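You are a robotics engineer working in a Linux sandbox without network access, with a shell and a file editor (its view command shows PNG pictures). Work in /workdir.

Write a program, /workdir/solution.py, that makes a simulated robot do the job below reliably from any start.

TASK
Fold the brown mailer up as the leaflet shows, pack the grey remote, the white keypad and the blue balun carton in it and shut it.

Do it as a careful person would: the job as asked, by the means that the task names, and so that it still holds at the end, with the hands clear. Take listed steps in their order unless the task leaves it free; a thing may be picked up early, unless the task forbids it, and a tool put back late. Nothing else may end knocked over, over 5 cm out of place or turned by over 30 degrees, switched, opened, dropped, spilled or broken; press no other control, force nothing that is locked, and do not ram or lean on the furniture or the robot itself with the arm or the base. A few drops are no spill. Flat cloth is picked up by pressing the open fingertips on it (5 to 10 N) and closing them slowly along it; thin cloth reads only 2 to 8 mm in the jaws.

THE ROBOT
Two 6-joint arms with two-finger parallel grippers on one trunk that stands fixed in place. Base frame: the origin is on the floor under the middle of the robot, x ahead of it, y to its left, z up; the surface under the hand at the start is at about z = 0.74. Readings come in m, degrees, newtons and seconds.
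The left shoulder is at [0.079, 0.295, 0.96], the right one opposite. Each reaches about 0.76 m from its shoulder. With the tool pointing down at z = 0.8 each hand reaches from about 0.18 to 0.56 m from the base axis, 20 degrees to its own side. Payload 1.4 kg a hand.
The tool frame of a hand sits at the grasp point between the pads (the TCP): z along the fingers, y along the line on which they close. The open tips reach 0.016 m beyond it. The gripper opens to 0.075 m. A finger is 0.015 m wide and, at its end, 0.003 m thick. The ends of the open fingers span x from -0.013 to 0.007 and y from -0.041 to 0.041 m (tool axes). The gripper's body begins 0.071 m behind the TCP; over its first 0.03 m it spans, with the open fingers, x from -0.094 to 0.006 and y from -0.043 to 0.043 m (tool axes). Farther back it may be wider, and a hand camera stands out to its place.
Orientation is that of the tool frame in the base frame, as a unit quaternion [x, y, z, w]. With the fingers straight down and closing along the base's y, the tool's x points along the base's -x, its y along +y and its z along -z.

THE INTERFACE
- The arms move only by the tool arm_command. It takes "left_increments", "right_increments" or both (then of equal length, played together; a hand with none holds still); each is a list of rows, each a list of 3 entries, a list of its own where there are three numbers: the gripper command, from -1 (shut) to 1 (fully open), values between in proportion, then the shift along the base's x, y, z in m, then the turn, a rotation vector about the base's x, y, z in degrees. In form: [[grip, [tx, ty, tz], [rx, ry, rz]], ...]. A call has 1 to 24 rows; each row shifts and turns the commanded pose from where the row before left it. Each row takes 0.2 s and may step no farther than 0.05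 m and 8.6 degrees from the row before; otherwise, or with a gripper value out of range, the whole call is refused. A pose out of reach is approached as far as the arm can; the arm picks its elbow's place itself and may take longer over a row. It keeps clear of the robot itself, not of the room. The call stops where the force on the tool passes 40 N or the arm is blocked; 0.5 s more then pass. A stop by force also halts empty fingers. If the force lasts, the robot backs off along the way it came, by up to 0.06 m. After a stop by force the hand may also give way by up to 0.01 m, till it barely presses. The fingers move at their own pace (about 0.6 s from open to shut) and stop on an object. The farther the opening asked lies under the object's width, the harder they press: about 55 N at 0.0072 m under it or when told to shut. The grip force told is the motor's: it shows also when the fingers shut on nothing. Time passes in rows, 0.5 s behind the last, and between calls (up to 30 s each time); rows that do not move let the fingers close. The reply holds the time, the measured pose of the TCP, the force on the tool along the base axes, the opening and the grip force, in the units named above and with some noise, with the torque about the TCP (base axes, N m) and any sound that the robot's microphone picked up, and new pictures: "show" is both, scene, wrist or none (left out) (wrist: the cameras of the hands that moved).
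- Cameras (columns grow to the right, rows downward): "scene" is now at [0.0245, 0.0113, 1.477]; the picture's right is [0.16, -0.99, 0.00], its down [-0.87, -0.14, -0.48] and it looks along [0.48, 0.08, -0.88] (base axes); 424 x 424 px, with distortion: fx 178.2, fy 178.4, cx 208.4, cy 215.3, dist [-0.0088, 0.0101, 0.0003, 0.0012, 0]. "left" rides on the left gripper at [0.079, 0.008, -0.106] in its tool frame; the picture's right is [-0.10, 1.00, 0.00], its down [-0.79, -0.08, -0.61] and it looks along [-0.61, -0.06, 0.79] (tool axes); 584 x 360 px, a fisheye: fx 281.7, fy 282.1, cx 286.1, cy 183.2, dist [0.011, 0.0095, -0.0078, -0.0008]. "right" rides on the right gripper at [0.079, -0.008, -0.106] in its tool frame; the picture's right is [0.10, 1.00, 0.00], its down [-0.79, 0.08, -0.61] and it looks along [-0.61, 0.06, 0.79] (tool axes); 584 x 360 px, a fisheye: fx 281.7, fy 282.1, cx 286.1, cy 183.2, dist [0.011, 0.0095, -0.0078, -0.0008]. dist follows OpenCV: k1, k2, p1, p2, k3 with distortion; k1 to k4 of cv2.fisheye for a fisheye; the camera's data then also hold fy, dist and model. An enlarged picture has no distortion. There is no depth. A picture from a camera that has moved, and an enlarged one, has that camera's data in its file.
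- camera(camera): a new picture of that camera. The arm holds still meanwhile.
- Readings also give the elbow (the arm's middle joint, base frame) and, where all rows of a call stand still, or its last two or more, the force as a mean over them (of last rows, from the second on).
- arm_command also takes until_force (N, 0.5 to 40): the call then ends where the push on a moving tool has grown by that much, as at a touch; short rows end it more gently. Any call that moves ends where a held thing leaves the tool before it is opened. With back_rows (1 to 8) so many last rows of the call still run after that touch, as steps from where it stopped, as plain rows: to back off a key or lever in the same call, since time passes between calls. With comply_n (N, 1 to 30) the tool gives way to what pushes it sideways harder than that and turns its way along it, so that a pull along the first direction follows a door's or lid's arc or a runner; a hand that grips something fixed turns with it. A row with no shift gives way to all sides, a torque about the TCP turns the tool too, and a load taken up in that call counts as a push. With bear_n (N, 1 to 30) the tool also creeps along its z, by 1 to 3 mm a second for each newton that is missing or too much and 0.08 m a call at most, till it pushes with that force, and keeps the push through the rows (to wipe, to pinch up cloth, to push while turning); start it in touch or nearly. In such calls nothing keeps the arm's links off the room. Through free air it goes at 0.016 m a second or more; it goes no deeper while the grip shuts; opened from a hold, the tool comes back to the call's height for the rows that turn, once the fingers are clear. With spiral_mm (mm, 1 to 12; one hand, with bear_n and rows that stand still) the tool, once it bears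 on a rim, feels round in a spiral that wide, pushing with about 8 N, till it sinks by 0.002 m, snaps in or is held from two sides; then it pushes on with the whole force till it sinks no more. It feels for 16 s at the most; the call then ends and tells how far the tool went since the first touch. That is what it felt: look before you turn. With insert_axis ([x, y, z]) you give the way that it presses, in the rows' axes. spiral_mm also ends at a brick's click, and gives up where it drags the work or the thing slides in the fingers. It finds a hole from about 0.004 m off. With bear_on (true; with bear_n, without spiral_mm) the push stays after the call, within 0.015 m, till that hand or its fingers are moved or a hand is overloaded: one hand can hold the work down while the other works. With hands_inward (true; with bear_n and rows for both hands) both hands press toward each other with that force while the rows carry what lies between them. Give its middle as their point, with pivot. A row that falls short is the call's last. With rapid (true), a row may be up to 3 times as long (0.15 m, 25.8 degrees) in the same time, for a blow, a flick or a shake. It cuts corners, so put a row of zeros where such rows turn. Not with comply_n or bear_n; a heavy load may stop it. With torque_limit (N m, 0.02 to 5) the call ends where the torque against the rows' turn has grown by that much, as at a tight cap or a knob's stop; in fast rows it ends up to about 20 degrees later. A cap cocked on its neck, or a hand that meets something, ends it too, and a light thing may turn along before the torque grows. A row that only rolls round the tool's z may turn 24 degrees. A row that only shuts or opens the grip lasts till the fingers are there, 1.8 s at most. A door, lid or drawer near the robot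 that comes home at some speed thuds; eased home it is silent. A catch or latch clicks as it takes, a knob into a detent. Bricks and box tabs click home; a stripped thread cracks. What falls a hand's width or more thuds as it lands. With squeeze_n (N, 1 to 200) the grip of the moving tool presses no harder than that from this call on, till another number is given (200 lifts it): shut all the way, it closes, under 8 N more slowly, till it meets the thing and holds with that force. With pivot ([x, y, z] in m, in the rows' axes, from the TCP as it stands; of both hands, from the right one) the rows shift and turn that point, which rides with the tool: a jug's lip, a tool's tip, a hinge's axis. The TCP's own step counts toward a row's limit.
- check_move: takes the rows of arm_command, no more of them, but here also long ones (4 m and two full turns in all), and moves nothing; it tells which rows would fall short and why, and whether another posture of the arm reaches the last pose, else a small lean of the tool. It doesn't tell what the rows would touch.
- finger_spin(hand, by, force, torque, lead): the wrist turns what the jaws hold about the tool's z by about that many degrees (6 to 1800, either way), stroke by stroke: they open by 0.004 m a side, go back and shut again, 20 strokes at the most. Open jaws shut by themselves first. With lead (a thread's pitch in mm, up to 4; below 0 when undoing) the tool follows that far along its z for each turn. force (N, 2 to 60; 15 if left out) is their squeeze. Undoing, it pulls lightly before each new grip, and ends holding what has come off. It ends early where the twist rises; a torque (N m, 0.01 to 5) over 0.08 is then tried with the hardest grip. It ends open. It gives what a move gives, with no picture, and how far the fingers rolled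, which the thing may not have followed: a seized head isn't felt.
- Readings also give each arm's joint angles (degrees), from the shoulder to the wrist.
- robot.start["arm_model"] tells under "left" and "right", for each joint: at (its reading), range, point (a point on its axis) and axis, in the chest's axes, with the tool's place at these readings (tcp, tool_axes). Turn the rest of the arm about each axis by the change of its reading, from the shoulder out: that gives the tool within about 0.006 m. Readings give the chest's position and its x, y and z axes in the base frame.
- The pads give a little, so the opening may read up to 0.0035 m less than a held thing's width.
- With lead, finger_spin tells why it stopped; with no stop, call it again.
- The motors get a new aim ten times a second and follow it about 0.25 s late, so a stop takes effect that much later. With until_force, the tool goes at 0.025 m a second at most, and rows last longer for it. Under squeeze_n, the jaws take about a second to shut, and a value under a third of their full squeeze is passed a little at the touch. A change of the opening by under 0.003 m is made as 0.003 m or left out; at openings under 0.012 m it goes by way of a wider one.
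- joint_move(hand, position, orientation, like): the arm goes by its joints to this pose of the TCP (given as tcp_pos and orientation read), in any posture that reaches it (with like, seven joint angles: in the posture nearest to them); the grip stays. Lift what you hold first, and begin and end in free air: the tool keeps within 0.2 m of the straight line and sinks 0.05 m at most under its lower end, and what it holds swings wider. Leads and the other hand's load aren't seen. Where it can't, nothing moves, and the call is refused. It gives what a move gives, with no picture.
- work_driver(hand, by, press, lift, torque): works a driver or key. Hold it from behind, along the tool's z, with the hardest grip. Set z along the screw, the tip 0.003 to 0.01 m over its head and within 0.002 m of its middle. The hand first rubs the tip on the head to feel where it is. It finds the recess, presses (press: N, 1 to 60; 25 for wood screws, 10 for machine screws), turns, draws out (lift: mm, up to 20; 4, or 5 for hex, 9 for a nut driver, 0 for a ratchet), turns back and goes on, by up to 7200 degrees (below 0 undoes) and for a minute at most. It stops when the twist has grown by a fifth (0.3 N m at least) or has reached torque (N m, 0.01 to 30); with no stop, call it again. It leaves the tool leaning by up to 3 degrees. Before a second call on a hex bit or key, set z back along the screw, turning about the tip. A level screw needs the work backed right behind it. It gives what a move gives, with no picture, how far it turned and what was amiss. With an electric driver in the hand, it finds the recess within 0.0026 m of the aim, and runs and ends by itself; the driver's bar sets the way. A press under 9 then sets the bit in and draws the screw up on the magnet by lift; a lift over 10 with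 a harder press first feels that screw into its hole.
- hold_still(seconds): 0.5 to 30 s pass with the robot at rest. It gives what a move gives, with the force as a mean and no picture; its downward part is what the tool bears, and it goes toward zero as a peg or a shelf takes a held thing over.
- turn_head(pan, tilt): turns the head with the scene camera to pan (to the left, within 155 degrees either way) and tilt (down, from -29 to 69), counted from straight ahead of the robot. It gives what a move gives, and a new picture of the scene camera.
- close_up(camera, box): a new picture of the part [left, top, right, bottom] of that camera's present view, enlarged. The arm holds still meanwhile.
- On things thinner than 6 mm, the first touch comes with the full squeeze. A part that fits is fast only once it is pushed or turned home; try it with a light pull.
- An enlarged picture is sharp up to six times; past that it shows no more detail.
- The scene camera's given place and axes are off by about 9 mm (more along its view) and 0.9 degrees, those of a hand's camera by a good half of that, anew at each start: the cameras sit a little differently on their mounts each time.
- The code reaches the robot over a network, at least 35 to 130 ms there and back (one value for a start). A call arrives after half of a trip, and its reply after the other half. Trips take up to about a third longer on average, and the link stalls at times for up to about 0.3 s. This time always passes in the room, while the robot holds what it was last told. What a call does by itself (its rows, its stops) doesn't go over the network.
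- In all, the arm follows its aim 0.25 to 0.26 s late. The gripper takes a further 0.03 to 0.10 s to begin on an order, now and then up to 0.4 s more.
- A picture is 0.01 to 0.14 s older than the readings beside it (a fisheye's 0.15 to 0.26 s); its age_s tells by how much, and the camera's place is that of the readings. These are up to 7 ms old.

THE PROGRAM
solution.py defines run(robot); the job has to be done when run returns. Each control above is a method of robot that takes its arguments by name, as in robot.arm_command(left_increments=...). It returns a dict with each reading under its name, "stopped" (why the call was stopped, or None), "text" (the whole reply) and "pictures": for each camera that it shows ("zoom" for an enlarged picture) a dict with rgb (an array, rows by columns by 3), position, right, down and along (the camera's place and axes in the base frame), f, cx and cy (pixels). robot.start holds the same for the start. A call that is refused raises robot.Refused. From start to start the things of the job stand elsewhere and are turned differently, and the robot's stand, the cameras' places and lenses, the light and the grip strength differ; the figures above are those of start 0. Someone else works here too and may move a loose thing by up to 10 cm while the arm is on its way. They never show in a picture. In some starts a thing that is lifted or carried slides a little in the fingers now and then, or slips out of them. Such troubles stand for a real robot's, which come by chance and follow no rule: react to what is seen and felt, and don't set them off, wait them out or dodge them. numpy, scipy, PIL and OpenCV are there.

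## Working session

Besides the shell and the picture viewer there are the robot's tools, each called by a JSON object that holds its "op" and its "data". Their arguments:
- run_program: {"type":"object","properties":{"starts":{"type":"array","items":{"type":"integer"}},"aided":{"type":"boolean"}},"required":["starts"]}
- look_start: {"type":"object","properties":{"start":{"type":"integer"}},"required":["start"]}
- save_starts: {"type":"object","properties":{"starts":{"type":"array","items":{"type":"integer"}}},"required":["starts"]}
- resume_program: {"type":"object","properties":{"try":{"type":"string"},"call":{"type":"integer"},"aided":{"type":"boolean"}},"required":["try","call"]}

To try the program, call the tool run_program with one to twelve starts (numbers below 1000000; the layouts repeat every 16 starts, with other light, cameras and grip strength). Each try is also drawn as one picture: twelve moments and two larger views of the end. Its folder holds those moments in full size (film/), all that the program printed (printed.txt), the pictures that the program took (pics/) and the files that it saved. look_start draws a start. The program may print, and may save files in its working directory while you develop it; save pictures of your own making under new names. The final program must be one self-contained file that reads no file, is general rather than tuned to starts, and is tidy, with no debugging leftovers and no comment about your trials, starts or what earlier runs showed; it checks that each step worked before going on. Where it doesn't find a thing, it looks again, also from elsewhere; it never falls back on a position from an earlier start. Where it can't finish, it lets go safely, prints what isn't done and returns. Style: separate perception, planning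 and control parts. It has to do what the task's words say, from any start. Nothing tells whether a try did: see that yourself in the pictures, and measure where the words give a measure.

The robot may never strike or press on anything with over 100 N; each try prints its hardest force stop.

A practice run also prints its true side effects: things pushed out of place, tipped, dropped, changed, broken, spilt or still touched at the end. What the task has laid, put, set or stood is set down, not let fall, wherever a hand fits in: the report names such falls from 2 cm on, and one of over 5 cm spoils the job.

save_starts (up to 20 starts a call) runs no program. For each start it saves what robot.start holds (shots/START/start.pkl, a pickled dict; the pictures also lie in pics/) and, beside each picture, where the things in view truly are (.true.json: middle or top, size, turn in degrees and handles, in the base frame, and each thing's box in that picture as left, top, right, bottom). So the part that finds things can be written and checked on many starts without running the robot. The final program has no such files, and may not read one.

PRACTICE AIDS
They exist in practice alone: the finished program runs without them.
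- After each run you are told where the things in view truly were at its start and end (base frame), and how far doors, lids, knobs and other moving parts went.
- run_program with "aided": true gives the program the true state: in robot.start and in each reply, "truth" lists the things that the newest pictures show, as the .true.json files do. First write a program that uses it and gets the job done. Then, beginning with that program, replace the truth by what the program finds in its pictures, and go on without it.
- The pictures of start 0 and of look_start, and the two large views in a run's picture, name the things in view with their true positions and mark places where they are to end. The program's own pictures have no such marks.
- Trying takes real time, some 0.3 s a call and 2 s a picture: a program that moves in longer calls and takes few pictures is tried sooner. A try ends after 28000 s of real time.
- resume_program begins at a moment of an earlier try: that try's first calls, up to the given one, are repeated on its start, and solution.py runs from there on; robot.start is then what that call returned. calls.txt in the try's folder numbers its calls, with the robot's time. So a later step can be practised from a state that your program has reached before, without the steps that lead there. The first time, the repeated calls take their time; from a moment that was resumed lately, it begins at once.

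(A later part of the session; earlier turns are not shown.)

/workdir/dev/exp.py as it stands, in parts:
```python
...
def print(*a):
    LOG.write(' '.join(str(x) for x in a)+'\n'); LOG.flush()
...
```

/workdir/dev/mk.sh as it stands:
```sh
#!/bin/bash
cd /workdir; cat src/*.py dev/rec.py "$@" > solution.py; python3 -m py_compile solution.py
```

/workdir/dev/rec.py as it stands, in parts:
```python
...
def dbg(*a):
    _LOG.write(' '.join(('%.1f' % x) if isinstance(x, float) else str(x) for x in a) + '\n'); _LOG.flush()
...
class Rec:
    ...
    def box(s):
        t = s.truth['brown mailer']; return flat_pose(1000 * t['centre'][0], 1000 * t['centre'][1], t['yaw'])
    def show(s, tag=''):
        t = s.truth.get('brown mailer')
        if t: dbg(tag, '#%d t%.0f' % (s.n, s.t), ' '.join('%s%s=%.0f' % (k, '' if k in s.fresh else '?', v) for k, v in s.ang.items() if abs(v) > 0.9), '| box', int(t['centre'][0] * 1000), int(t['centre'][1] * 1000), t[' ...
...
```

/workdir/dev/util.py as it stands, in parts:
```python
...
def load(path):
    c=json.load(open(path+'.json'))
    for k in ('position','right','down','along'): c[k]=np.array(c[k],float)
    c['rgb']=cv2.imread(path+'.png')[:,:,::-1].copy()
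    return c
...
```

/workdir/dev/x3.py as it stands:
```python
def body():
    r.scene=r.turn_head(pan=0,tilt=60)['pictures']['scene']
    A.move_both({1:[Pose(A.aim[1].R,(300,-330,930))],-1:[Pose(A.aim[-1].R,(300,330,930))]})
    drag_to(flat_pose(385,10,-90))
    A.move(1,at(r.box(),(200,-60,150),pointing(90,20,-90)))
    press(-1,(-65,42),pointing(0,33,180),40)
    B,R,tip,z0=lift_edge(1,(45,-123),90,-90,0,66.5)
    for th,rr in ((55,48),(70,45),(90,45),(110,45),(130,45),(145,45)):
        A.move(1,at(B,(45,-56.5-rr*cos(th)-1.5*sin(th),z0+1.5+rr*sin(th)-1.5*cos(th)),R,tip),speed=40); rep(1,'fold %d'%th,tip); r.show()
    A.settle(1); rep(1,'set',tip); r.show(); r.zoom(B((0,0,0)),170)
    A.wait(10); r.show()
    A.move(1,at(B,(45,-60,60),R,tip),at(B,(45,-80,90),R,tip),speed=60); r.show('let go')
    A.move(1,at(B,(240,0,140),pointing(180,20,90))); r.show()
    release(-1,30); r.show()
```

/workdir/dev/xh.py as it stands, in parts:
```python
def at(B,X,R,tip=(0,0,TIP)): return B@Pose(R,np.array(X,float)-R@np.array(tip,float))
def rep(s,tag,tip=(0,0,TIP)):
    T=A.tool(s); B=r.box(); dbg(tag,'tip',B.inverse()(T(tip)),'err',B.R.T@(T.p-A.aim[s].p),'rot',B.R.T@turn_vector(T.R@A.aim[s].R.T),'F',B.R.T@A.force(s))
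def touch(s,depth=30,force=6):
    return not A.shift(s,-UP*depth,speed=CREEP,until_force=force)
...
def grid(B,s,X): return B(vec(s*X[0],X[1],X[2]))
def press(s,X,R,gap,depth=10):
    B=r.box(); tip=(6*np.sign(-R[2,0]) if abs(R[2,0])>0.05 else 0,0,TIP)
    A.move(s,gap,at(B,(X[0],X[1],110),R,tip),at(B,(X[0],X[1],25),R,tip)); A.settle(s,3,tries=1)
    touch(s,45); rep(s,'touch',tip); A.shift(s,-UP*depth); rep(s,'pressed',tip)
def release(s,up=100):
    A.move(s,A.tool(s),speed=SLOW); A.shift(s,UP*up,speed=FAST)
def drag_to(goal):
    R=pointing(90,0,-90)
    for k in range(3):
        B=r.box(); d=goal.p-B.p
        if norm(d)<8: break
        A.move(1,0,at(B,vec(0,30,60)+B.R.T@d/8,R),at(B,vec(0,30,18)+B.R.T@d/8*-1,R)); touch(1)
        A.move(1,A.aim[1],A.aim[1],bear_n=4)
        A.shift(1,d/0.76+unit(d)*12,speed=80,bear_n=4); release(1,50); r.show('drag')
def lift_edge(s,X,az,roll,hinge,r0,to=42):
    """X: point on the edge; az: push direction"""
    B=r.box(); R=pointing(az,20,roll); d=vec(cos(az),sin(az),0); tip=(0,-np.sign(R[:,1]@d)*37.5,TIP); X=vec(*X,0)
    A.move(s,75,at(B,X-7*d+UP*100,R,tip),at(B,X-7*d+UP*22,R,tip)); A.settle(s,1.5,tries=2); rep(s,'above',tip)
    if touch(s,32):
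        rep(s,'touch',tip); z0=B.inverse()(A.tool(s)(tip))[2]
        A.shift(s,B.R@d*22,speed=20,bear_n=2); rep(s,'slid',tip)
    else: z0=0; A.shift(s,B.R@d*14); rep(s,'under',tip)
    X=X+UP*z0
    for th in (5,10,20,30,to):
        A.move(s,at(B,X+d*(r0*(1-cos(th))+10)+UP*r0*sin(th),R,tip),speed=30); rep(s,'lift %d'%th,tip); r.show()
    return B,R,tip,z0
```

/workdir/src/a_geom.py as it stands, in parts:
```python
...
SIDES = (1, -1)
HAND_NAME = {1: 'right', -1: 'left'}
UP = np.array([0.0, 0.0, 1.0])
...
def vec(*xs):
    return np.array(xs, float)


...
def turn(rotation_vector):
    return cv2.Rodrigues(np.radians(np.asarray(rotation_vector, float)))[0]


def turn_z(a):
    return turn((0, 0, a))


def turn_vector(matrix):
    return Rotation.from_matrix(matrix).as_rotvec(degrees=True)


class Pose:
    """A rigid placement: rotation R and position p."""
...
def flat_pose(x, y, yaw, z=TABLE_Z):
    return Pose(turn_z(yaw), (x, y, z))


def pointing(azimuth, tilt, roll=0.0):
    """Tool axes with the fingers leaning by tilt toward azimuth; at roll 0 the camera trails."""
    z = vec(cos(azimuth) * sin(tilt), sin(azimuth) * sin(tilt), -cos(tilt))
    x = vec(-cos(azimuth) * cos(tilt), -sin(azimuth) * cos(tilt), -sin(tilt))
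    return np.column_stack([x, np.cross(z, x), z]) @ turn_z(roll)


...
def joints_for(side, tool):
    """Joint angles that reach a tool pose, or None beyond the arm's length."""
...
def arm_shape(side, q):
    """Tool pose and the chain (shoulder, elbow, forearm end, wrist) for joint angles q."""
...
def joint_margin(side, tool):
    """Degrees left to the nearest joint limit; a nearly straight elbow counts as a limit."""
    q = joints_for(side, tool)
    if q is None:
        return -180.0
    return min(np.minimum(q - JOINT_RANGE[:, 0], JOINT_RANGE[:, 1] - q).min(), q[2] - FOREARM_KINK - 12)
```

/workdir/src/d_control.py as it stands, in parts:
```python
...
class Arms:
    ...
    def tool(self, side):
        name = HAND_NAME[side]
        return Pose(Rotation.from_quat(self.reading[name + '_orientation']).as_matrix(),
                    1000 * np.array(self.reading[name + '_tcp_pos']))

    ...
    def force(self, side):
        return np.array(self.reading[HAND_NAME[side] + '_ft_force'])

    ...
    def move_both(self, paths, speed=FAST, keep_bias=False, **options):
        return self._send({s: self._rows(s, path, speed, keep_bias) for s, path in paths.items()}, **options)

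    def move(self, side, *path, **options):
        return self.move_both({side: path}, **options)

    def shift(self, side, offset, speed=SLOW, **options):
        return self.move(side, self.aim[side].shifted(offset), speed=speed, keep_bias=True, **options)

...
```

{"op": "run_program", "data": {"starts": [9,5], "aided": true}}

```text
start 9: the program ran to its end; ended at 75 s after 52 calls; force stops 0; side effects: none; picture: runs/021_start9/film.png
truly, at the start (base frame, m): brown mailer middle [0.437, -0.094, 0.741], turned -85.0 degrees; grey remote middle [0.5, 0.227, 0.748], turned -177.0 degrees; brown mailer inside top [0.441, -0.094, 0.743], turned -85.0 degrees; white keypad middle [0.515, -0.496, 0.748], turned 6.0 degrees; blue balun carton middle [0.408, -0.389, 0.748], turned 160.0 degrees; brown mailer right front ear middle [0.358, -0.221, 0.741], turned to -0.0 degrees (shut 90.0, open 0.0); brown mailer right wall top middle [0.451, -0.262, 0.741], turned to 0.0 degrees (shut 90.0, open 0.0); brown mailer right inner wall middle [0.454, -0.298, 0.741], turned to 0.0 degrees (shut 90.0, open 0.0); brown mailer right outer wall middle [0.448, -0.225, 0.741], turned to -0.0 degrees (shut 90.0, open 0.0); brown mailer front wall middle [0.347, -0.101, 0.741], turned to 0.0 degrees (shut 90.0, open 0.0); brown mailer right back ear middle [0.535, -0.206, 0.741], turned to 0.0 degrees (shut 90.0, open 0.0); brown mailer back wall middle [0.526, -0.086, 0.741], turned to -0.0 degrees (shut 90.0, open 0.0); brown mailer right lid wing middle [0.624, -0.191, 0.741], turned to 0.0 degrees (shut 90.0, open 0.0); brown mailer left front ear middle [0.338, 0.018, 0.741], turned to -0.0 degrees (shut 90.0, open 0.0); brown mailer left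 inner wall middle [0.42, 0.11, 0.741], turned to 0.0 degrees (shut 90.0, open 0.0); brown mailer left outer wall middle [0.426, 0.038, 0.741], turned to -0.0 degrees (shut 90.0, open 0.0)
truly, at the end (base frame, m): brown mailer middle [0.4, -0.005, 0.742], turned -84.0 degrees; grey remote middle [0.5, 0.227, 0.748], turned -177.0 degrees; brown mailer inside top [0.404, -0.004, 0.743], turned -84.0 degrees; white keypad middle [0.515, -0.496, 0.748], turned 6.0 degrees; blue balun carton middle [0.408, -0.389, 0.748], turned 160.0 degrees; brown mailer left back ear middle [0.476, 0.124, 0.742], turned to 0.0 degrees (shut 90.0, open 0.0); brown mailer left outer wall middle [0.386, 0.127, 0.742], turned to 0.1 degrees (shut 90.0, open 0.0); brown mailer back wall middle [0.489, 0.005, 0.741], turned to 0.0 degrees (shut 90.0, open 0.0); brown mailer left wall top middle [0.382, 0.163, 0.742], turned to 0.0 degrees (shut 90.0, open 0.0); brown mailer left lid wing middle [0.566, 0.125, 0.742], turned to 0.1 degrees (shut 90.0, open 0.0); brown mailer left inner wall middle [0.379, 0.199, 0.742], turned to 0.0 degrees (shut 90.0, open 0.0); brown mailer left front ear middle [0.299, 0.106, 0.742], turned to 0.0 degrees (shut 90.0, open 0.0); brown mailer right inner wall middle [0.421, -0.209, 0.741], turned to 0.0 degrees (shut 90.0, open 0.0); brown mailer lid middle [0.577, 0.014, 0.742], turned to 0.1 degrees (shut 90.0, open 0.0); brown mailer front wall middle [0.31, -0.014, 0.742], turned to 0.5 degrees (shut 90.0, open 0.0); brown mailer right wall top middle [0.417, -0.173, 0.742], turned to -0.0 degrees (shut 90.0, open 0.0)
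truly, parts that move: brown mailer right front ear turns from 90 (shut) to 0 (open) degrees: -0 at the start, -0 to -0 on the way, 0 at the end; brown mailer right wall top turns from 90 (shut) to 0 (open) degrees: 0 at the start, 0 to 0 on the way, -0 at the end; brown mailer right inner wall turns from 90 (shut) to 0 (open) degrees: 0 at the start, 0 to 0 on the way, 0 at the end; brown mailer right outer wall turns from 90 (shut) to 0 (open) degrees: -0 at the start, -0 to 0.1 on the way, -0 at the end; brown mailer front wall turns from 90 (shut) to 0 (open) degrees: 0 at the start, 0 to 4.8 on the way, 0.5 at the end; brown mailer right back ear turns from 90 (shut) to 0 (open) degrees: 0 at the start, 0 to 0 on the way, 0 at the end; brown mailer back wall turns from 90 (shut) to 0 (open) degrees: -0 at the start, -0 to 1.6 on the way, 0 at the end; brown mailer right lid wing turns from 90 (shut) to 0 (open) degrees: 0 at the start, 0 to 0 on the way, 0 at the end

start 5: the program ran to its end; ended at 58 s after 37 calls; force stops 0; side effects: none; picture: runs/021_start5/film.png
truly, at the start (base frame, m): brown mailer middle [0.373, -0.006, 0.741], turned -83.0 degrees; grey remote middle [0.339, 0.347, 0.748], turned -123.0 degrees; brown mailer inside top [0.377, -0.005, 0.743], turned -83.0 degrees; white keypad middle [0.512, -0.228, 0.748], turned -46.0 degrees; blue balun carton middle [0.475, -0.409, 0.748], turned -29.0 degrees; brown mailer left front ear middle [0.27, 0.103, 0.741], turned to -0.0 degrees (shut 90.0, open 0.0); brown mailer left outer wall middle [0.357, 0.125, 0.741], turned to -0.0 degrees (shut 90.0, open 0.0); brown mailer left wall top middle [0.352, 0.162, 0.741], turned to 0.0 degrees (shut 90.0, open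 0.0); brown mailer left inner wall middle [0.348, 0.198, 0.741], turned to 0.0 degrees (shut 90.0, open 0.0); brown mailer right front ear middle [0.3, -0.136, 0.741], turned to -0.0 degrees (shut 90.0, open 0.0); brown mailer right outer wall middle [0.389, -0.137, 0.741], turned to -0.0 degrees (shut 90.0, open 0.0); brown mailer front wall middle [0.284, -0.017, 0.741], turned to 0.0 degrees (shut 90.0, open 0.0); brown mailer right wall top middle [0.393, -0.173, 0.741], turned to 0.0 degrees (shut 90.0, open 0.0); brown mailer left back ear middle [0.446, 0.124, 0.741], turned to 0.0 degrees (shut 90.0, open 0.0); brown mailer right inner wall middle [0.398, -0.209, 0.741], turned to 0.0 degrees (shut 90.0, open 0.0); brown mailer back wall middle [0.462, 0.005, 0.741], turned to -0.0 degrees (shut 90.0, open 0.0)
truly, at the end (base frame, m): brown mailer middle [0.4, 0.0, 0.741], turned -81.0 degrees; grey remote middle [0.339, 0.347, 0.748], turned -123.0 degrees; brown mailer inside top [0.404, 0.0, 0.743], turned -81.0 degrees; white keypad middle [0.513, -0.229, 0.748], turned -45.0 degrees; blue balun carton middle [0.475, -0.409, 0.748], turned -29.0 degrees; brown mailer left back ear middle [0.469, 0.132, 0.742], turned to 0.0 degrees (shut 90.0, open 0.0); brown mailer left outer wall middle [0.38, 0.13, 0.742], turned to 0.0 degrees (shut 90.0, open 0.0); brown mailer back wall middle [0.489, 0.013, 0.741], turned to -0.0 degrees (shut 90.0, open 0.0); brown mailer left wall top middle [0.374, 0.167, 0.742], turned to 0.0 degrees (shut 90.0, open 0.0); brown mailer left front ear middle [0.294, 0.105, 0.742], turned to 0.0 degrees (shut 90.0, open 0.0); brown mailer front wall middle [0.311, -0.014, 0.742], turned to 0.0 degrees (shut 90.0, open 0.0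); brown mailer left inner wall middle [0.369, 0.203, 0.742], turned to -0.0 degrees (shut 90.0, open 0.0); brown mailer left lid wing middle [0.559, 0.137, 0.742], turned to 0.0 degrees (shut 90.0, open 0.0); brown mailer right inner wall middle [0.43, -0.203, 0.742], turned to 0.0 degrees (shut 90.0, open 0.0); brown mailer lid middle [0.576, 0.026, 0.741], turned to 0.0 degrees (shut 90.0, open 0.0); brown mailer right wall top middle [0.425, -0.167, 0.742], turned to -0.0 degrees (shut 90.0, open 0.0)
truly, parts that move: brown mailer left front ear turns from 90 (shut) to 0 (open) degrees: -0 at the start, -0 to -0 on the way, 0 at the end; brown mailer left outer wall turns from 90 (shut) to 0 (open) degrees: -0 at the start, -0 to -0 on the way, 0 at the end; brown mailer left wall top turns from 90 (shut) to 0 (open) degrees: 0 at the start, 0 to 0 on the way, 0 at the end; brown mailer left inner wall turns from 90 (shut) to 0 (open) degrees: 0 at the start, 0 to 0 on the way, -0 at the end; brown mailer right front ear turns from 90 (shut) to 0 (open) degrees: -0 at the start, -0 to -0 on the way, -0 at the end; brown mailer right outer wall turns from 90 (shut) to 0 (open) degrees: -0 at the start, -0 to -0 on the way, 0 at the end; brown mailer front wall turns from 90 (shut) to 0 (open) degrees: 0 at the start, 0 to 0.1 on the way, 0 at the end; brown mailer right wall top turns from 90 (shut) to 0 (open) degrees: 0 at the start, 0 to 0 on the way, -0 at the end
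```

```bash
cd /workdir; for d in $(ls -d runs/* | tail -2); do echo $d; cat $d/log.txt; done
```

```text
runs/021_start5
drag #9 t13  | box 389 8 -83.0 
touch tip [-64.4  42.9   2.9] err [0. 0. 0.] rot [0. 0. 0.] F [ 1.2  3.9 -4.4]
pressed tip [-65.6  41.4   0.4] err [3.1 0.3 7.4] rot [-0.5 -1.6 -0.1] F [-5.7 -2.1 10.2]
above tip [  47.8 -132.5   20.6] err [ 3.4 -2.3 -1.8] rot [-0.7 -0.1  0.6] F [-3.8  2.5 -3.4]
touch tip [  47.9 -131.5    3.2] err [0. 0. 0.] rot [0. 0. 0.] F [-0.  -3.1  3.5]
slid tip [  41.3 -125.1    5.7] err [ 0.1 -4.   2.3] rot [-0.4  0.4 -0.6] F [ 3.3 -4.8  3.4]
lift 5 tip [  37.8 -125.     9.6] err [ 0.1 -1.   0.4] rot [-0.2  0.2  0.4] F [ 0.9  0.9 -3.4]
 #20 t30  | box 400 0 -81.0 
lift 10 tip [  36.4 -122.9   15.5] err [-1.1  0.   0.9] rot [0.2 0.6 0.2] F [-1.7  2.6 -3.5]
 #21 t31  | box 400 0 -81.0 
lift 20 tip [  35.4 -119.9   25.6] err [-2.2  0.  -0.2] rot [0.3 0.6 0. ] F [-0.5 -0.8 -3.8]
 #22 t32  | box 400 0 -81.0 
lift 30 tip [  35.6 -114.5   36.2] err [-1.9  0.4 -0. ] rot [ 0.5  0.8 -0.5] F [-0.3  0.9 -3.5]
 #23 t33  | box 400 0 -81.0 
lift 42 tip [  36.3 -106.3   47.6] err [-1.6  0.4  0.1] rot [ 0.5  0.6 -0.6] F [-1.5 -0.5 -3.5]
 #24 t34  | box 400 0 -81.0 
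fold 55 tip [ 38.7 -96.7  46.9] err [ 0.1 -0.7  4.1] rot [ 0.7  0.3 -0.7] F [ 3.4 -5.   1.2]
 #25 t35  | box 400 0 -81.0 
fold 70 tip [ 38.4 -82.1  49.7] err [-0.6  1.7  3.9] rot [ 1.2  0.5 -0.7] F [ 2.7 -3.9  0.8]
 #26 t36  | box 400 0 -81.0 
fold 90 tip [ 39.2 -66.3  52.4] err [-0.7  2.2  3.3] rot [ 1.3  0.5 -0.7] F [ 3.9 -3.9  0.6]
 #27 t37  | box 400 0 -81.0 
fold 110 tip [ 40.  -52.5  50.8] err [-0.7  0.6  3.9] rot [ 1.3  0.4 -0.8] F [ 3.7 -4.4  1.2]
 #28 t38  | box 400 0 -81.0 
fold 130 tip [ 41.2 -39.3  44. ] err [-0.3  0.1  4.4] rot [ 1.   0.2 -0.8] F [ 3.9 -5.4  1.3]
 #29 t39  | box 400 0 -81.0 
fold 145 tip [ 44.3 -34.6  35.2] err [ 2.1 -3.1  3.6] rot [ 0.3 -0.2 -0.7] F [ 2.4 -4.4  1. ]
 #30 t40  | box 400 0 -81.0 
set tip [ 42.2 -30.9  31.4] err [ 0.   0.6 -0.1] rot [ 0.4 -0.2 -0.6] F [ 3.7 -4.2  1.6]
 #31 t40  | box 400 0 -81.0 
 #33 t51  | box 400 0 -81.0 
let go #34 t53  | box 400 0 -81.0 
 #35 t56  | box 400 0 -81.0 
 #37 t58  | box 400 0 -81.0 
runs/021_start9
drag #9 t14  | box 402 -19 -87.0 
drag #15 t22  | box 391 3 -87.0 
drag #21 t28  | box 390 5 -88.0 
touch tip [-63.6  43.1   9.1] err [0. 0. 0.] rot [0. 0. 0.] F [-0.8 -2.2 -1. ]
pressed tip [-64.3  42.9   7.1] err [2.9 0.6 7.9] rot [ 0.2 -1.4 -0.3] F [-3.5 -4.1  8.4]
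above tip [  45.9 -131.3   21.2] err [ 0.9 -0.6 -1.5] rot [-1.3  0.5  0.5] F [-3.1  3.1 -1.9]
under tip [  46.7 -123.4   -9.8] err [ 5.  -4.1 -0.5] rot [-1.3  0.1 -0.3] F [ 3.  -5.1  2.1]
lift 5 tip [  45.2 -123.7   -3.9] err [  4.1  -6.4 -10.7] rot [-1.9 -0.5 -0.1] F [ 0.1 -0.9 -4.2]
 #32 t44 front=3 | box 395 -3 -87.0 tilt 1
lift 10 tip [  42.7 -124.2    2.2] err [  3.8  -6.  -10.3] rot [-1.8 -0.5 -0.2] F [ 0.6 -1.6 -4.6]
 #33 t45 front=4 | box 396 -3 -86.0 tilt 1
lift 20 tip [  39.8 -125.4   13.4] err [  4.   -6.6 -10.4] rot [-2.  -0.5 -0.2] F [ 1.  -1.9 -5.1]
 #34 t46 front=5 back=2 | box 399 -4 -85.0 tilt 2
lift 30 tip [  32.1 -117.3   24.2] err [-1.4 -2.3 -9.5] rot [-0.9  0.7  0. ] F [-0.2 -0.5 -3.2]
 #35 t47  | box 400 -4 -84.0 
lift 42 tip [  32.6 -108.4   35.3] err [-1.6 -1.6 -9.6] rot [-0.7  0.6  0.1] F [-1.3 -0.4 -3.1]
 #36 t48  | box 400 -4 -84.0 
fold 55 tip [ 33.5 -97.8  35.6] err [-1.3 -1.8 -4.6] rot [-0.4  0.5 -0.1] F [ 3.3 -3.3  0.1]
 #37 t49  | box 400 -4 -84.0 
fold 70 tip [ 33.6 -83.3  38.1] err [-1.9  0.6 -5.2] rot [-0.1  0.7 -0.2] F [ 3.4 -4.3  1.5]
 #38 t50  | box 400 -4 -84.0 
fold 90 tip [ 34.9 -69.3  41. ] err [-1.7 -0.7 -5.6] rot [-0.1  0.7 -0.2] F [ 3.2 -4.4  0.5]
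 #39 t51  | box 400 -4 -84.0 
fold 110 tip [ 36.  -55.2  39.7] err [-1.7 -2.  -4.7] rot [-0.1  0.7 -0.2] F [ 3.8 -4.3  0.6]
 #40 t52  | box 400 -4 -84.0 
fold 130 tip [ 39.2 -42.4  31.8] err [ 0.3 -2.8 -5.4] rot [-0.4  0.2 -0.2] F [ 3.7 -5.2  1.6]
 #41 t53  | box 400 -4 -84.0 
fold 145 tip [ 40.6 -35.5  23.7] err [ 1.  -3.9 -5.3] rot [-0.9 -0.  -0. ] F [ 3.2 -4.9  2.9]
 #42 t54  | box 400 -4 -84.0 
set tip [ 39.4 -31.3  28.6] err [-0.1  0.2 -0.2] rot [-0.5  0.3  0. ] F [-3.7  4.1 -2.4]
 #46 t57  | box 400 -4 -84.0 
 #48 t68  | box 400 -4 -84.0 
let go #49 t70  | box 400 -4 -84.0 
 #50 t74  | box 400 -4 -84.0 
 #52 t75  | box 400 -5 -84.0 
```

```bash
cd /workdir; cat > dev/x4.py <<'E'
def body():
    rng=np.random.default_rng(0); data=[]
    A.move_both({1:[Pose(A.aim[1].R,(300,-330,930))],-1:[Pose(A.aim[-1].R,(300,330,930))]})
    for k in range(70):
        path={}
        for s in SIDES:
            while True:
                if k%5==0: T=Pose(pointing(90*s+rng.uniform(-90,20)*s,rng.uniform(0,55),-90*s+rng.uniform(-60,60)+180*0),(rng.uniform(300,540),-s*rng.uniform(170,330),rng.uniform(850,900)))
                else: T=Pose(turn(rng.normal(0,3,3)*(k%2))@A.aim[s].R,A.aim[s].p+rng.normal(0,[3,8,20,8][k%5-1],3))
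                if joint_margin(s,T)>8 and 835<T.p[2]<950 and -s*T.p[1]>150: break
                if k%5==0: T=Pose(T.R@turn_z(180),T.p)
                if joint_margin(s,T)>8 and 835<T.p[2]<950 and -s*T.p[1]>150: break
            path[s]=[T]
        prev={s:(A.aim[s].R,A.aim[s].p,A.tool(s).R,A.tool(s).p) for s in SIDES}
        ok=A.move_both(path,speed=150 if k%5==0 else 50)
        for s in SIDES: data.append((k,s,ok,prev[s],A.aim[s].R,A.aim[s].p,A.tool(s).R,A.tool(s).p,A.force(s),np.array(A.reading[HAND_NAME[s]+'_moment']),A.reading[HAND_NAME[s]+'_joint angles']))
    _pickle.dump(data,open('free.pkl','wb'))
E
dev/mk.sh dev/xh.py dev/x4.py
```

```text
(no output)
```

{"op": "run_program", "data": {"starts": [9]}}

```text
start 9: the program ran to its end; ended at 121 s after 76 calls; force stops 0; side effects: none; picture: runs/022_start9/film.png
truly, at the start (base frame, m): brown mailer middle [0.437, -0.094, 0.741], turned -85.0 degrees; grey remote middle [0.5, 0.227, 0.748], turned -177.0 degrees; brown mailer inside top [0.441, -0.094, 0.743], turned -85.0 degrees; white keypad middle [0.515, -0.496, 0.748], turned 6.0 degrees; blue balun carton middle [0.408, -0.389, 0.748], turned 160.0 degrees; brown mailer right front ear middle [0.358, -0.221, 0.741], turned to -0.0 degrees (shut 90.0, open 0.0); brown mailer right wall top middle [0.451, -0.262, 0.741], turned to 0.0 degrees (shut 90.0, open 0.0); brown mailer right inner wall middle [0.454, -0.298, 0.741], turned to 0.0 degrees (shut 90.0, open 0.0); brown mailer right outer wall middle [0.448, -0.225, 0.741], turned to -0.0 degrees (shut 90.0, open 0.0); brown mailer front wall middle [0.347, -0.101, 0.741], turned to 0.0 degrees (shut 90.0, open 0.0); brown mailer right back ear middle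 [0.535, -0.206, 0.741], turned to 0.0 degrees (shut 90.0, open 0.0); brown mailer back wall middle [0.526, -0.086, 0.741], turned to -0.0 degrees (shut 90.0, open 0.0); brown mailer right lid wing middle [0.624, -0.191, 0.741], turned to 0.0 degrees (shut 90.0, open 0.0); brown mailer left front ear middle [0.338, 0.018, 0.741], turned to -0.0 degrees (shut 90.0, open 0.0); brown mailer left inner wall middle [0.42, 0.11, 0.741], turned to 0.0 degrees (shut 90.0, open 0.0); brown mailer left outer wall middle [0.426, 0.038, 0.741], turned to -0.0 degrees (shut 90.0, open 0.0)
truly, at the end (base frame, m): brown mailer middle [0.437, -0.094, 0.741], turned -85.0 degrees; grey remote middle [0.5, 0.227, 0.748], turned -177.0 degrees; brown mailer inside top [0.441, -0.094, 0.743], turned -85.0 degrees; white keypad middle [0.515, -0.496, 0.748], turned 6.0 degrees; blue balun carton middle [0.408, -0.389, 0.748], turned 160.0 degrees; brown mailer right outer wall middle [0.448, -0.225, 0.741], turned to -0.0 degrees (shut 90.0, open 0.0); brown mailer right wall top middle [0.451, -0.262, 0.741], turned to 0.0 degrees (shut 90.0, open 0.0); brown mailer right inner wall middle [0.454, -0.298, 0.741], turned to 0.0 degrees (shut 90.0, open 0.0); brown mailer right back ear middle [0.535, -0.206, 0.741], turned to 0.0 degrees (shut 90.0, open 0.0); brown mailer right front ear middle [0.358, -0.221, 0.741], turned to -0.0 degrees (shut 90.0, open 0.0); brown mailer left inner wall middle [0.42, 0.11, 0.741], turned to 0.0 degrees (shut 90.0, open 0.0); brown mailer back wall middle [0.526, -0.086, 0.741], turned to -0.0 degrees (shut 90.0, open 0.0); brown mailer front wall middle [0.347, -0.101, 0.741], turned to 0.0 degrees (shut 90.0, open 0.0); brown mailer right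 lid wing middle [0.624, -0.191, 0.741], turned to 0.0 degrees (shut 90.0, open 0.0); brown mailer left wall top middle [0.423, 0.074, 0.741], turned to 0.0 degrees (shut 90.0, open 0.0); brown mailer left outer wall middle [0.426, 0.038, 0.741], turned to -0.0 degrees (shut 90.0, open 0.0)
truly, parts that move: brown mailer right front ear turns from 90 (shut) to 0 (open) degrees: -0 at the start, -0 to -0 on the way, -0 at the end; brown mailer right wall top turns from 90 (shut) to 0 (open) degrees: 0 at the start, 0 to 0 on the way, 0 at the end; brown mailer right inner wall turns from 90 (shut) to 0 (open) degrees: 0 at the start, 0 to 0 on the way, 0 at the end; brown mailer right outer wall turns from 90 (shut) to 0 (open) degrees: -0 at the start, -0 to -0 on the way, -0 at the end; brown mailer front wall turns from 90 (shut) to 0 (open) degrees: 0 at the start, 0 to 0 on the way, 0 at the end; brown mailer right back ear turns from 90 (shut) to 0 (open) degrees: 0 at the start, 0 to 0 on the way, 0 at the end; brown mailer back wall turns from 90 (shut) to 0 (open) degrees: -0 at the start, -0 to -0 on the way, -0 at the end; brown mailer right lid wing turns from 90 (shut) to 0 (open) degrees: 0 at the start, 0 to 0 on the way, 0 at the end
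```

```bash
cd /workdir; cat $(ls -d runs/* | tail -1)/log.txt | cut -c1-200; cat > dev/t4.py <<'E'
import pickle,glob
exec(open('/workdir/src/a_geom.py').read())
np.set_printoptions(precision=2,suppress=True,linewidth=200)
D=pickle.load(open(sorted(glob.glob('/workdir/runs/*/free.pkl'))[-1],'rb'))
def jac(s,q):
    T=arm_shape(s,q)[0]; J=np.zeros((6,6))
    for j in range(6):
        d=np.zeros(6); d[j]=0.01; U=arm_shape(s,q+d)[0]
        J[:3,j]=(U.p-T.p)/1000/np.radians(0.01); J[3:,j]=turn_vector(U.R@T.R.T)/0.01
    return J
ims=[]
for side in SIDES:
    E=[];TAU=[];DQ=[]
    for k,s,ok,prev,aR,ap,mR,mp,F,M,qq in D:
        if s!=side or not ok: continue
        qc=joints_for(s,Pose(aR,ap)); qm=joints_for(s,Pose(mR,mp)); q0=joints_for(s,Pose(prev[0],prev[1]))
        E.append(qc-qm); DQ.append(qc-q0); TAU.append(-jac(s,qm).T@np.r_[F,M])
    E,TAU,DQ=map(np.array,(E,TAU,DQ))
    row=[]
    for j in range(6):
        a=np.polyfit(np.radians(E[:,j]),TAU[:,j],1); big=np.abs(DQ[:,j])>2
        print(side,j,'kp %.1f off %.2f res %.2f'%(a[0],a[1],np.std(np.polyval(a,np.radians(E[:,j]))-TAU[:,j])),'e+ %.2f±%.2f e- %.2f±%.2f'%(E[big&(DQ[:,j]>0),j].mean(),E[big&(DQ[:,j]>0),j].std(),E[big&(DQ[:,j]<0),j].mean(),E[big&(DQ[:,j]<0),j].std()))
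        im=np.full((200,250,3),255,np.uint8); cv2.line(im,(125,0),(125,200),(200,200,200)); cv2.line(im,(0,100),(250,100),(200,200,200))
        for x,y in zip(DQ[:,j],E[:,j]): cv2.circle(im,(int(125+np.clip(x,-6,6)*20),int(100-y*50)),2,(0,0,200),-1)
        row.append(im)
    ims.append(np.hstack(row))
cv2.imwrite('/workdir/pics/m.png',np.vstack(ims))
E
python3 dev/t4.py
```

```text
1 0 kp 6.2 off 0.11 res 0.58 e+ 0.01±0.11 e- -0.13±0.15
1 1 kp -10.8 off 0.03 res 0.62 e+ 0.93±0.52 e- 0.24±0.39
1 2 kp 38.4 off 0.52 res 1.52 e+ -0.62±0.64 e- -1.12±0.81
1 3 kp -39.4 off 0.19 res 1.05 e+ 1.20±0.71 e- -0.36±0.56
1 4 kp 4.3 off -0.04 res 0.23 e+ 0.74±0.28 e- -0.79±0.32
1 5 kp 2.2 off -0.01 res 0.16 e+ 0.75±0.49 e- -0.81±0.48
-1 0 kp 23.0 off 0.05 res 0.48 e+ -0.05±0.10 e- -0.20±0.13
-1 1 kp -37.9 off 0.07 res 0.52 e+ 0.58±0.25 e- 0.02±0.27
-1 2 kp 107.7 off 0.74 res 1.31 e+ -0.24±0.39 e- -0.77±0.45
-1 3 kp -33.1 off -0.13 res 0.99 e+ 1.16±0.55 e- -1.02±0.61
-1 4 kp -3.0 off -0.01 res 0.18 e+ 0.63±0.31 e- -1.01±0.40
-1 5 kp 3.4 off -0.03 res 0.15 e+ 0.94±0.50 e- -0.83±0.43
```

View /workdir/pics/m.png

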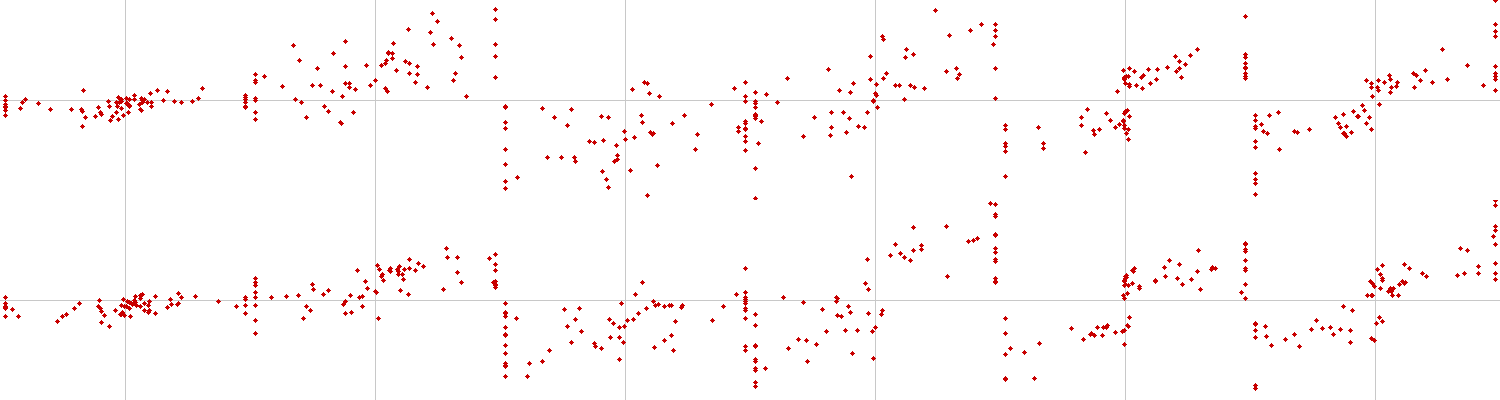

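```bash
cd /workdir; python3 - <<'E'
s=open('dev/xh.py').read()
s=s.replace("touch(s,45); rep(s,'touch',tip); A.shift(s,-UP*depth); rep(s,'pressed',tip)","""touch(s,45); rep(s,'touch',tip)
    try: A.move(s,*[A.aim[s]]*12,bear_n=depth,bear_on=True,insert_axis=[0,0,-1]); dbg(A.reading['text'][:300].replace('\\n',' / '))
    except r.Refused as e: dbg('refused',e); A.shift(s,-UP*depth)
    rep(s,'pressed',tip); r.show()""").replace("depth=10","depth=18").replace("d*22,speed=20","d*18,speed=20")
open('dev/xh.py','w').write(s)
s=open('dev/x3.py').read()
s=s.replace("drag_to(flat_pose(385,10,-90))","")
open('dev/x3.py','w').write(s)
E
dev/mk.sh dev/xh.py dev/x3.py
```

```text
(no output)
```

{"op": "run_program", "data": {"starts": [5], "aided": true}}

```text
start 5: the program ran to its end; ended at 52 s after 31 calls; force stops 0; side effects: none; picture: runs/023_start5/film.png
truly, at the start (base frame, m): brown mailer middle [0.373, -0.006, 0.741], turned -83.0 degrees; grey remote middle [0.339, 0.347, 0.748], turned -123.0 degrees; brown mailer inside top [0.377, -0.005, 0.743], turned -83.0 degrees; white keypad middle [0.512, -0.228, 0.748], turned -46.0 degrees; blue balun carton middle [0.475, -0.409, 0.748], turned -29.0 degrees; brown mailer left front ear middle [0.27, 0.103, 0.741], turned to -0.0 degrees (shut 90.0, open 0.0); brown mailer left outer wall middle [0.357, 0.125, 0.741], turned to -0.0 degrees (shut 90.0, open 0.0); brown mailer left wall top middle [0.352, 0.162, 0.741], turned to 0.0 degrees (shut 90.0, open 0.0); brown mailer left inner wall middle [0.348, 0.198, 0.741], turned to 0.0 degrees (shut 90.0, open 0.0); brown mailer right front ear middle [0.3, -0.136, 0.741], turned to -0.0 degrees (shut 90.0, open 0.0); brown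 mailer right outer wall middle [0.389, -0.137, 0.741], turned to -0.0 degrees (shut 90.0, open 0.0); brown mailer front wall middle [0.284, -0.017, 0.741], turned to 0.0 degrees (shut 90.0, open 0.0); brown mailer right wall top middle [0.393, -0.173, 0.741], turned to 0.0 degrees (shut 90.0, open 0.0); brown mailer left back ear middle [0.446, 0.124, 0.741], turned to 0.0 degrees (shut 90.0, open 0.0); brown mailer right inner wall middle [0.398, -0.209, 0.741], turned to 0.0 degrees (shut 90.0, open 0.0); brown mailer back wall middle [0.462, 0.005, 0.741], turned to -0.0 degrees (shut 90.0, open 0.0)
truly, at the end (base frame, m): brown mailer middle [0.378, -0.019, 0.741], turned -82.0 degrees; grey remote middle [0.339, 0.347, 0.748], turned -123.0 degrees; brown mailer inside top [0.382, -0.018, 0.743], turned -82.0 degrees; white keypad middle [0.512, -0.228, 0.748], turned -46.0 degrees; blue balun carton middle [0.475, -0.409, 0.748], turned -29.0 degrees; brown mailer left back ear middle [0.45, 0.112, 0.742], turned to 0.0 degrees (shut 90.0, open 0.0); brown mailer left outer wall middle [0.36, 0.112, 0.742], turned to 0.1 degrees (shut 90.0, open 0.0); brown mailer back wall middle [0.467, -0.007, 0.742], turned to 0.0 degrees (shut 90.0, open 0.0); brown mailer left wall top middle [0.355, 0.149, 0.742], turned to -1.0 degrees (shut 90.0, open 0.0); brown mailer left lid wing middle [0.54, 0.116, 0.742], turned to 0.0 degrees (shut 90.0, open 0.0); brown mailer left inner wall middle [0.351, 0.185, 0.742], turned to 1.0 degrees (shut 90.0, open 0.0); brown mailer left front ear middle [0.274, 0.088, 0.742], turned to 0.0 degrees (shut 90.0, open 0.0); brown mailer lid middle [0.555, 0.005, 0.742], turned to -0.0 degrees (shut 90.0, open 0.0); brown mailer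 front wall middle [0.289, -0.031, 0.742], turned to 1.2 degrees (shut 90.0, open 0.0); brown mailer right inner wall middle [0.405, -0.222, 0.742], turned to 0.0 degrees (shut 90.0, open 0.0); brown mailer right wall top middle [0.401, -0.186, 0.742], turned to -0.0 degrees (shut 90.0, open 0.0)
truly, parts that move: brown mailer left front ear turns from 90 (shut) to 0 (open) degrees: -0 at the start, -0 to -0 on the way, 0 at the end; brown mailer left outer wall turns from 90 (shut) to 0 (open) degrees: -0 at the start, -0 to 0.1 on the way, 0.1 at the end; brown mailer left wall top turns from 90 (shut) to 0 (open) degrees: 0 at the start, -1 to 0 on the way, -1 at the end; brown mailer left inner wall turns from 90 (shut) to 0 (open) degrees: 0 at the start, 0 to 1.2 on the way, 1 at the end; brown mailer right front ear turns from 90 (shut) to 0 (open) degrees: -0 at the start, -0 to -0 on the way, 0 at the end; brown mailer right outer wall turns from 90 (shut) to 0 (open) degrees: -0 at the start, -0 to 0.1 on the way, 0 at the end; brown mailer front wall turns from 90 (shut) to 0 (open) degrees: 0 at the start, 0 to 1.6 on the way, 1.2 at the end; brown mailer right wall top turns from 90 (shut) to 0 (open) degrees: 0 at the start, 0 to 0 on the way, -0 at the end
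```

```bash
cd /workdir; for d in $(ls -d runs/* | tail -1); do echo $d; cat $d/log.txt; done
```

```text
runs/023_start5
touch tip [-65.   44.5   2.9] err [0. 0. 0.] rot [0. 0. 0.] F [ 0.7 -0.3 -3.2]
time_s: 16.5 / left_tcp_pos: [0.4102, 0.0583, 0.7526] / left_orientation: [0.702, -0.634, 0.231, 0.227] / left_ft_force: [-0.9, 9.1, 32.2] / left_mean force: [-1.88, 6.1, 18.12] / left_still pressing with: 18 / left_moment: [2.58, 1.2, -0.73] / left_finger_gap: 0.0399 / left_finger_force: 0.1 / left_joint angles: [17
pressed tip [-66.4  43.7  -3.7] err [ 6.4 -0.5 -7. ] rot [-1.6 -4.3 -0.5] F [-9.1  0.2 32.2]
 #8 t16  | box 375 -18 -83.0 
above tip [  43.7 -130.6   21.4] err [-1.1 -0.1 -1.2] rot [-1.1  0.3 -0.1] F [-3.8  3.5 -2.9]
touch tip [  46.  -132.6    2.9] err [0. 0. 0.] rot [0. 0. 0.] F [-0.4 -2.6  3.6]
slid tip [  44.8 -125.7    3.4] err [ 2.3 -7.8 -0.2] rot [-1.4 -0.  -0.6] F [ 3.5 -6.2  3.2]
lift 5 tip [  43.4 -126.1    6.2] err [ 1.9 -8.7 -3.6] rot [-2.3 -0.2 -0.4] F [-2.1  0.8 -4.2]
 #14 t24 front=2 | box 378 -19 -82.0 
lift 10 tip [  40.7 -118.4   13.3] err [-0.6 -2.6 -1.3] rot [-0.3  0.3 -0.5] F [ 0.   0.2 -3.8]
 #15 t25 front=1 | box 378 -19 -82.0 
lift 20 tip [  37.7 -112.8   24.9] err [-3.3 -0.5 -0.5] rot [ 0.6  1.  -0.4] F [ 0.2  0.8 -3. ]
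 #16 t26 front=1 | box 378 -19 -82.0 
lift 30 tip [  38.8 -107.4   36.1] err [-2.3  0.   0.3] rot [ 0.6  0.9 -0.4] F [-0.2 -0.1 -4. ]
 #17 t27 front=1 | box 378 -19 -82.0 
lift 42 tip [ 40.  -97.7  47.5] err [-1.3  1.4  0.6] rot [ 0.9  0.7 -0.5] F [-0.4  0.3 -4.1]
 #18 t28 front=1 | box 378 -19 -82.0 
fold 55 tip [ 42.5 -88.9  45.9] err [ 0.7 -0.4  3.4] rot [ 0.7  0.3 -0.4] F [ 3.1 -3.8  1.7]
 #19 t29 front=1 | box 378 -19 -82.0 
fold 70 tip [ 40.2 -74.4  49.1] err [-1.5  1.9  3.6] rot [ 1.3  0.7 -0.5] F [ 2.1 -2.5 -0.1]
 #20 t30 front=1 | box 378 -19 -82.0 
fold 90 tip [ 39.7 -59.   52.1] err [-2.2  2.   3.4] rot [ 1.3  0.7 -0.6] F [ 3.4 -4.   0.6]
 #21 t31 front=1 | box 378 -19 -82.0 
fold 110 tip [ 41.2 -43.4  49.6] err [-0.9  2.1  3.1] rot [ 1.2  0.8 -0.6] F [ 3.2 -4.1  1.4]
 #22 t32 front=1 | box 378 -19 -82.0 
fold 130 tip [ 43.  -31.3  42.6] err [0.4 0.6 3.2] rot [ 0.8  0.4 -0.6] F [ 3.2 -3.8  0.6]
 #23 t33 front=1 | box 378 -19 -82.0 
fold 145 tip [ 43.8 -25.2  35. ] err [ 0.9 -1.3  3.8] rot [ 0.4  0.1 -0.5] F [ 3.8 -4.4  2. ]
 #24 t34 front=1 | box 378 -19 -82.0 
set tip [ 43.8 -24.1  30.8] err [ 0.8 -0.1 -0.5] rot [ 0.2 -0.  -0.4] F [ 2.  -4.5  1.6]
 #25 t35 front=1 | box 378 -19 -82.0 
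 #27 t45 front=1 | box 378 -19 -82.0 
let go #28 t48 front=1 | box 378 -19 -82.0 
 #29 t51 front=1 | box 378 -19 -82.0 
  NOTE 30 left hand out of reach, approached as far as the arm can : row 1 (row 1: joint 6 at its end (1 is at the shoulder); short by 0.005 m and 2.0 degrees)
 #31 t52 topL=-1 innerL=1 front=1 | box 378 -19 -82.0 
```

```bash
cd /workdir; cat > dev/x4.py <<'E'
def body():
    rng=np.random.default_rng(0); data=[]
    A.move_both({1:[Pose(A.aim[1].R,(300,-330,930))],-1:[Pose(A.aim[-1].R,(300,330,930))]})
    B=r.box()
    for s,X,R in ((1,(60,0),pointing(90,0,-90)),(1,(60,60),pointing(180,35,90)),(-1,(-60,-30),pointing(0,30,0)),(-1,(-40,0),pointing(90,30,0))):
        A.move(s,0,at(B,(*X,100),R),at(B,(*X,20),R)); touch(s); T0=A.aim[s]
        for k in range(12):
            T=Pose(turn(rng.normal(0,1.5,3))@T0.R,T0.p+vec(*rng.normal(0,6,2),-rng.uniform(8,22)))
            ok=A.move(s,T,T,T,T,speed=50)
            if not ok: break
            data.append((s,T.R,T.p,A.tool(s).R,A.tool(s).p,A.force(s),np.array(A.reading[HAND_NAME[s]+'_moment'])))
        release(s); A.move(s,at(B,(250*s,-50,150),R))
    _pickle.dump(data,open('stiff.pkl','wb'))
E
dev/mk.sh dev/xh.py dev/x4.py
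```

```text
(no output)
```

{"op": "run_program", "data": {"starts": [5], "aided": true}}

```text
start 5: the program ran to its end; ended at 86 s after 54 calls; force stops 2, the hardest at 58 N; side effects: none; picture: runs/024_start5/film.png
truly, at the start (base frame, m): brown mailer middle [0.373, -0.006, 0.741], turned -83.0 degrees; grey remote middle [0.339, 0.347, 0.748], turned -123.0 degrees; brown mailer inside top [0.377, -0.005, 0.743], turned -83.0 degrees; white keypad middle [0.512, -0.228, 0.748], turned -46.0 degrees; blue balun carton middle [0.475, -0.409, 0.748], turned -29.0 degrees; brown mailer left front ear middle [0.27, 0.103, 0.741], turned to -0.0 degrees (shut 90.0, open 0.0); brown mailer left outer wall middle [0.357, 0.125, 0.741], turned to -0.0 degrees (shut 90.0, open 0.0); brown mailer left wall top middle [0.352, 0.162, 0.741], turned to 0.0 degrees (shut 90.0, open 0.0); brown mailer left inner wall middle [0.348, 0.198, 0.741], turned to 0.0 degrees (shut 90.0, open 0.0); brown mailer right front ear middle [0.3, -0.136, 0.741], turned to -0.0 degrees (shut 90.0, open 0.0); brown mailer right outer wall middle [0.389, -0.137, 0.741], turned to -0.0 degrees (shut 90.0, open 0.0); brown mailer front wall middle [0.284, -0.017, 0.741], turned to 0.0 degrees (shut 90.0, open 0.0); brown mailer right wall top middle [0.393, -0.173, 0.741], turned to 0.0 degrees (shut 90.0, open 0.0); brown mailer left back ear middle [0.446, 0.124, 0.741], turned to 0.0 degrees (shut 90.0, open 0.0); brown mailer right inner wall middle [0.398, -0.209, 0.741], turned to 0.0 degrees (shut 90.0, open 0.0); brown mailer back wall middle [0.462, 0.005, 0.741], turned to -0.0 degrees (shut 90.0, open 0.0)
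truly, at the end (base frame, m): brown mailer middle [0.371, 0.005, 0.741], turned -84.0 degrees; grey remote middle [0.339, 0.347, 0.748], turned -123.0 degrees; brown mailer inside top [0.375, 0.006, 0.743], turned -84.0 degrees; white keypad middle [0.512, -0.228, 0.748], turned -46.0 degrees; blue balun carton middle [0.475, -0.409, 0.748], turned -29.0 degrees; brown mailer left inner wall middle [0.348, 0.209, 0.742], turned to -0.0 degrees (shut 90.0, open 0.0); brown mailer right inner wall middle [0.394, -0.199, 0.742], turned to -0.0 degrees (shut 90.0, open 0.0); brown mailer left wall top middle [0.352, 0.173, 0.742], turned to -0.0 degrees (shut 90.0, open 0.0); brown mailer right wall top middle [0.39, -0.162, 0.742], turned to -0.0 degrees (shut 90.0, open 0.0); brown mailer left outer wall middle [0.356, 0.137, 0.742], turned to 0.1 degrees (shut 90.0, open 0.0); brown mailer left front ear middle [0.27, 0.115, 0.742], turned to 0.1 degrees (shut 90.0, open 0.0); brown mailer right outer wall middle [0.386, -0.126, 0.742], turned to 0.0 degrees (shut 90.0, open 0.0); brown mailer right front ear middle [0.296, -0.124, 0.742], turned to 0.0 degrees (shut 90.0, open 0.0); brown mailer left back ear middle [0.446, 0.134, 0.742], turned to 0.0 degrees (shut 90.0, open 0.0); brown mailer right back ear middle [0.472, -0.104, 0.742], turned to 0.1 degrees (shut 90.0, open 0.0); brown mailer front wall middle [0.282, -0.005, 0.742], turned to 0.1 degrees (shut 90.0, open 0.0)
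truly, parts that move: brown mailer left front ear turns from 90 (shut) to 0 (open) degrees: -0 at the start, -0 to 0.1 on the way, 0.1 at the end; brown mailer left outer wall turns from 90 (shut) to 0 (open) degrees: -0 at the start, -0 to 0.1 on the way, 0.1 at the end; brown mailer left wall top turns from 90 (shut) to 0 (open) degrees: 0 at the start, 0 to 0 on the way, -0 at the end; brown mailer left inner wall turns from 90 (shut) to 0 (open) degrees: 0 at the start, 0 to 0 on the way, -0 at the end; brown mailer right front ear turns from 90 (shut) to 0 (open) degrees: -0 at the start, -0 to -0 on the way, 0 at the end; brown mailer right outer wall turns from 90 (shut) to 0 (open) degrees: -0 at the start, -0 to -0 on the way, 0 at the end; brown mailer front wall turns from 90 (shut) to 0 (open) degrees: 0 at the start, 0 to 0.1 on the way, 0.1 at the end; brown mailer right wall top turns from 90 (shut) to 0 (open) degrees: 0 at the start, 0 to 0 on the way, -0 at the end
```

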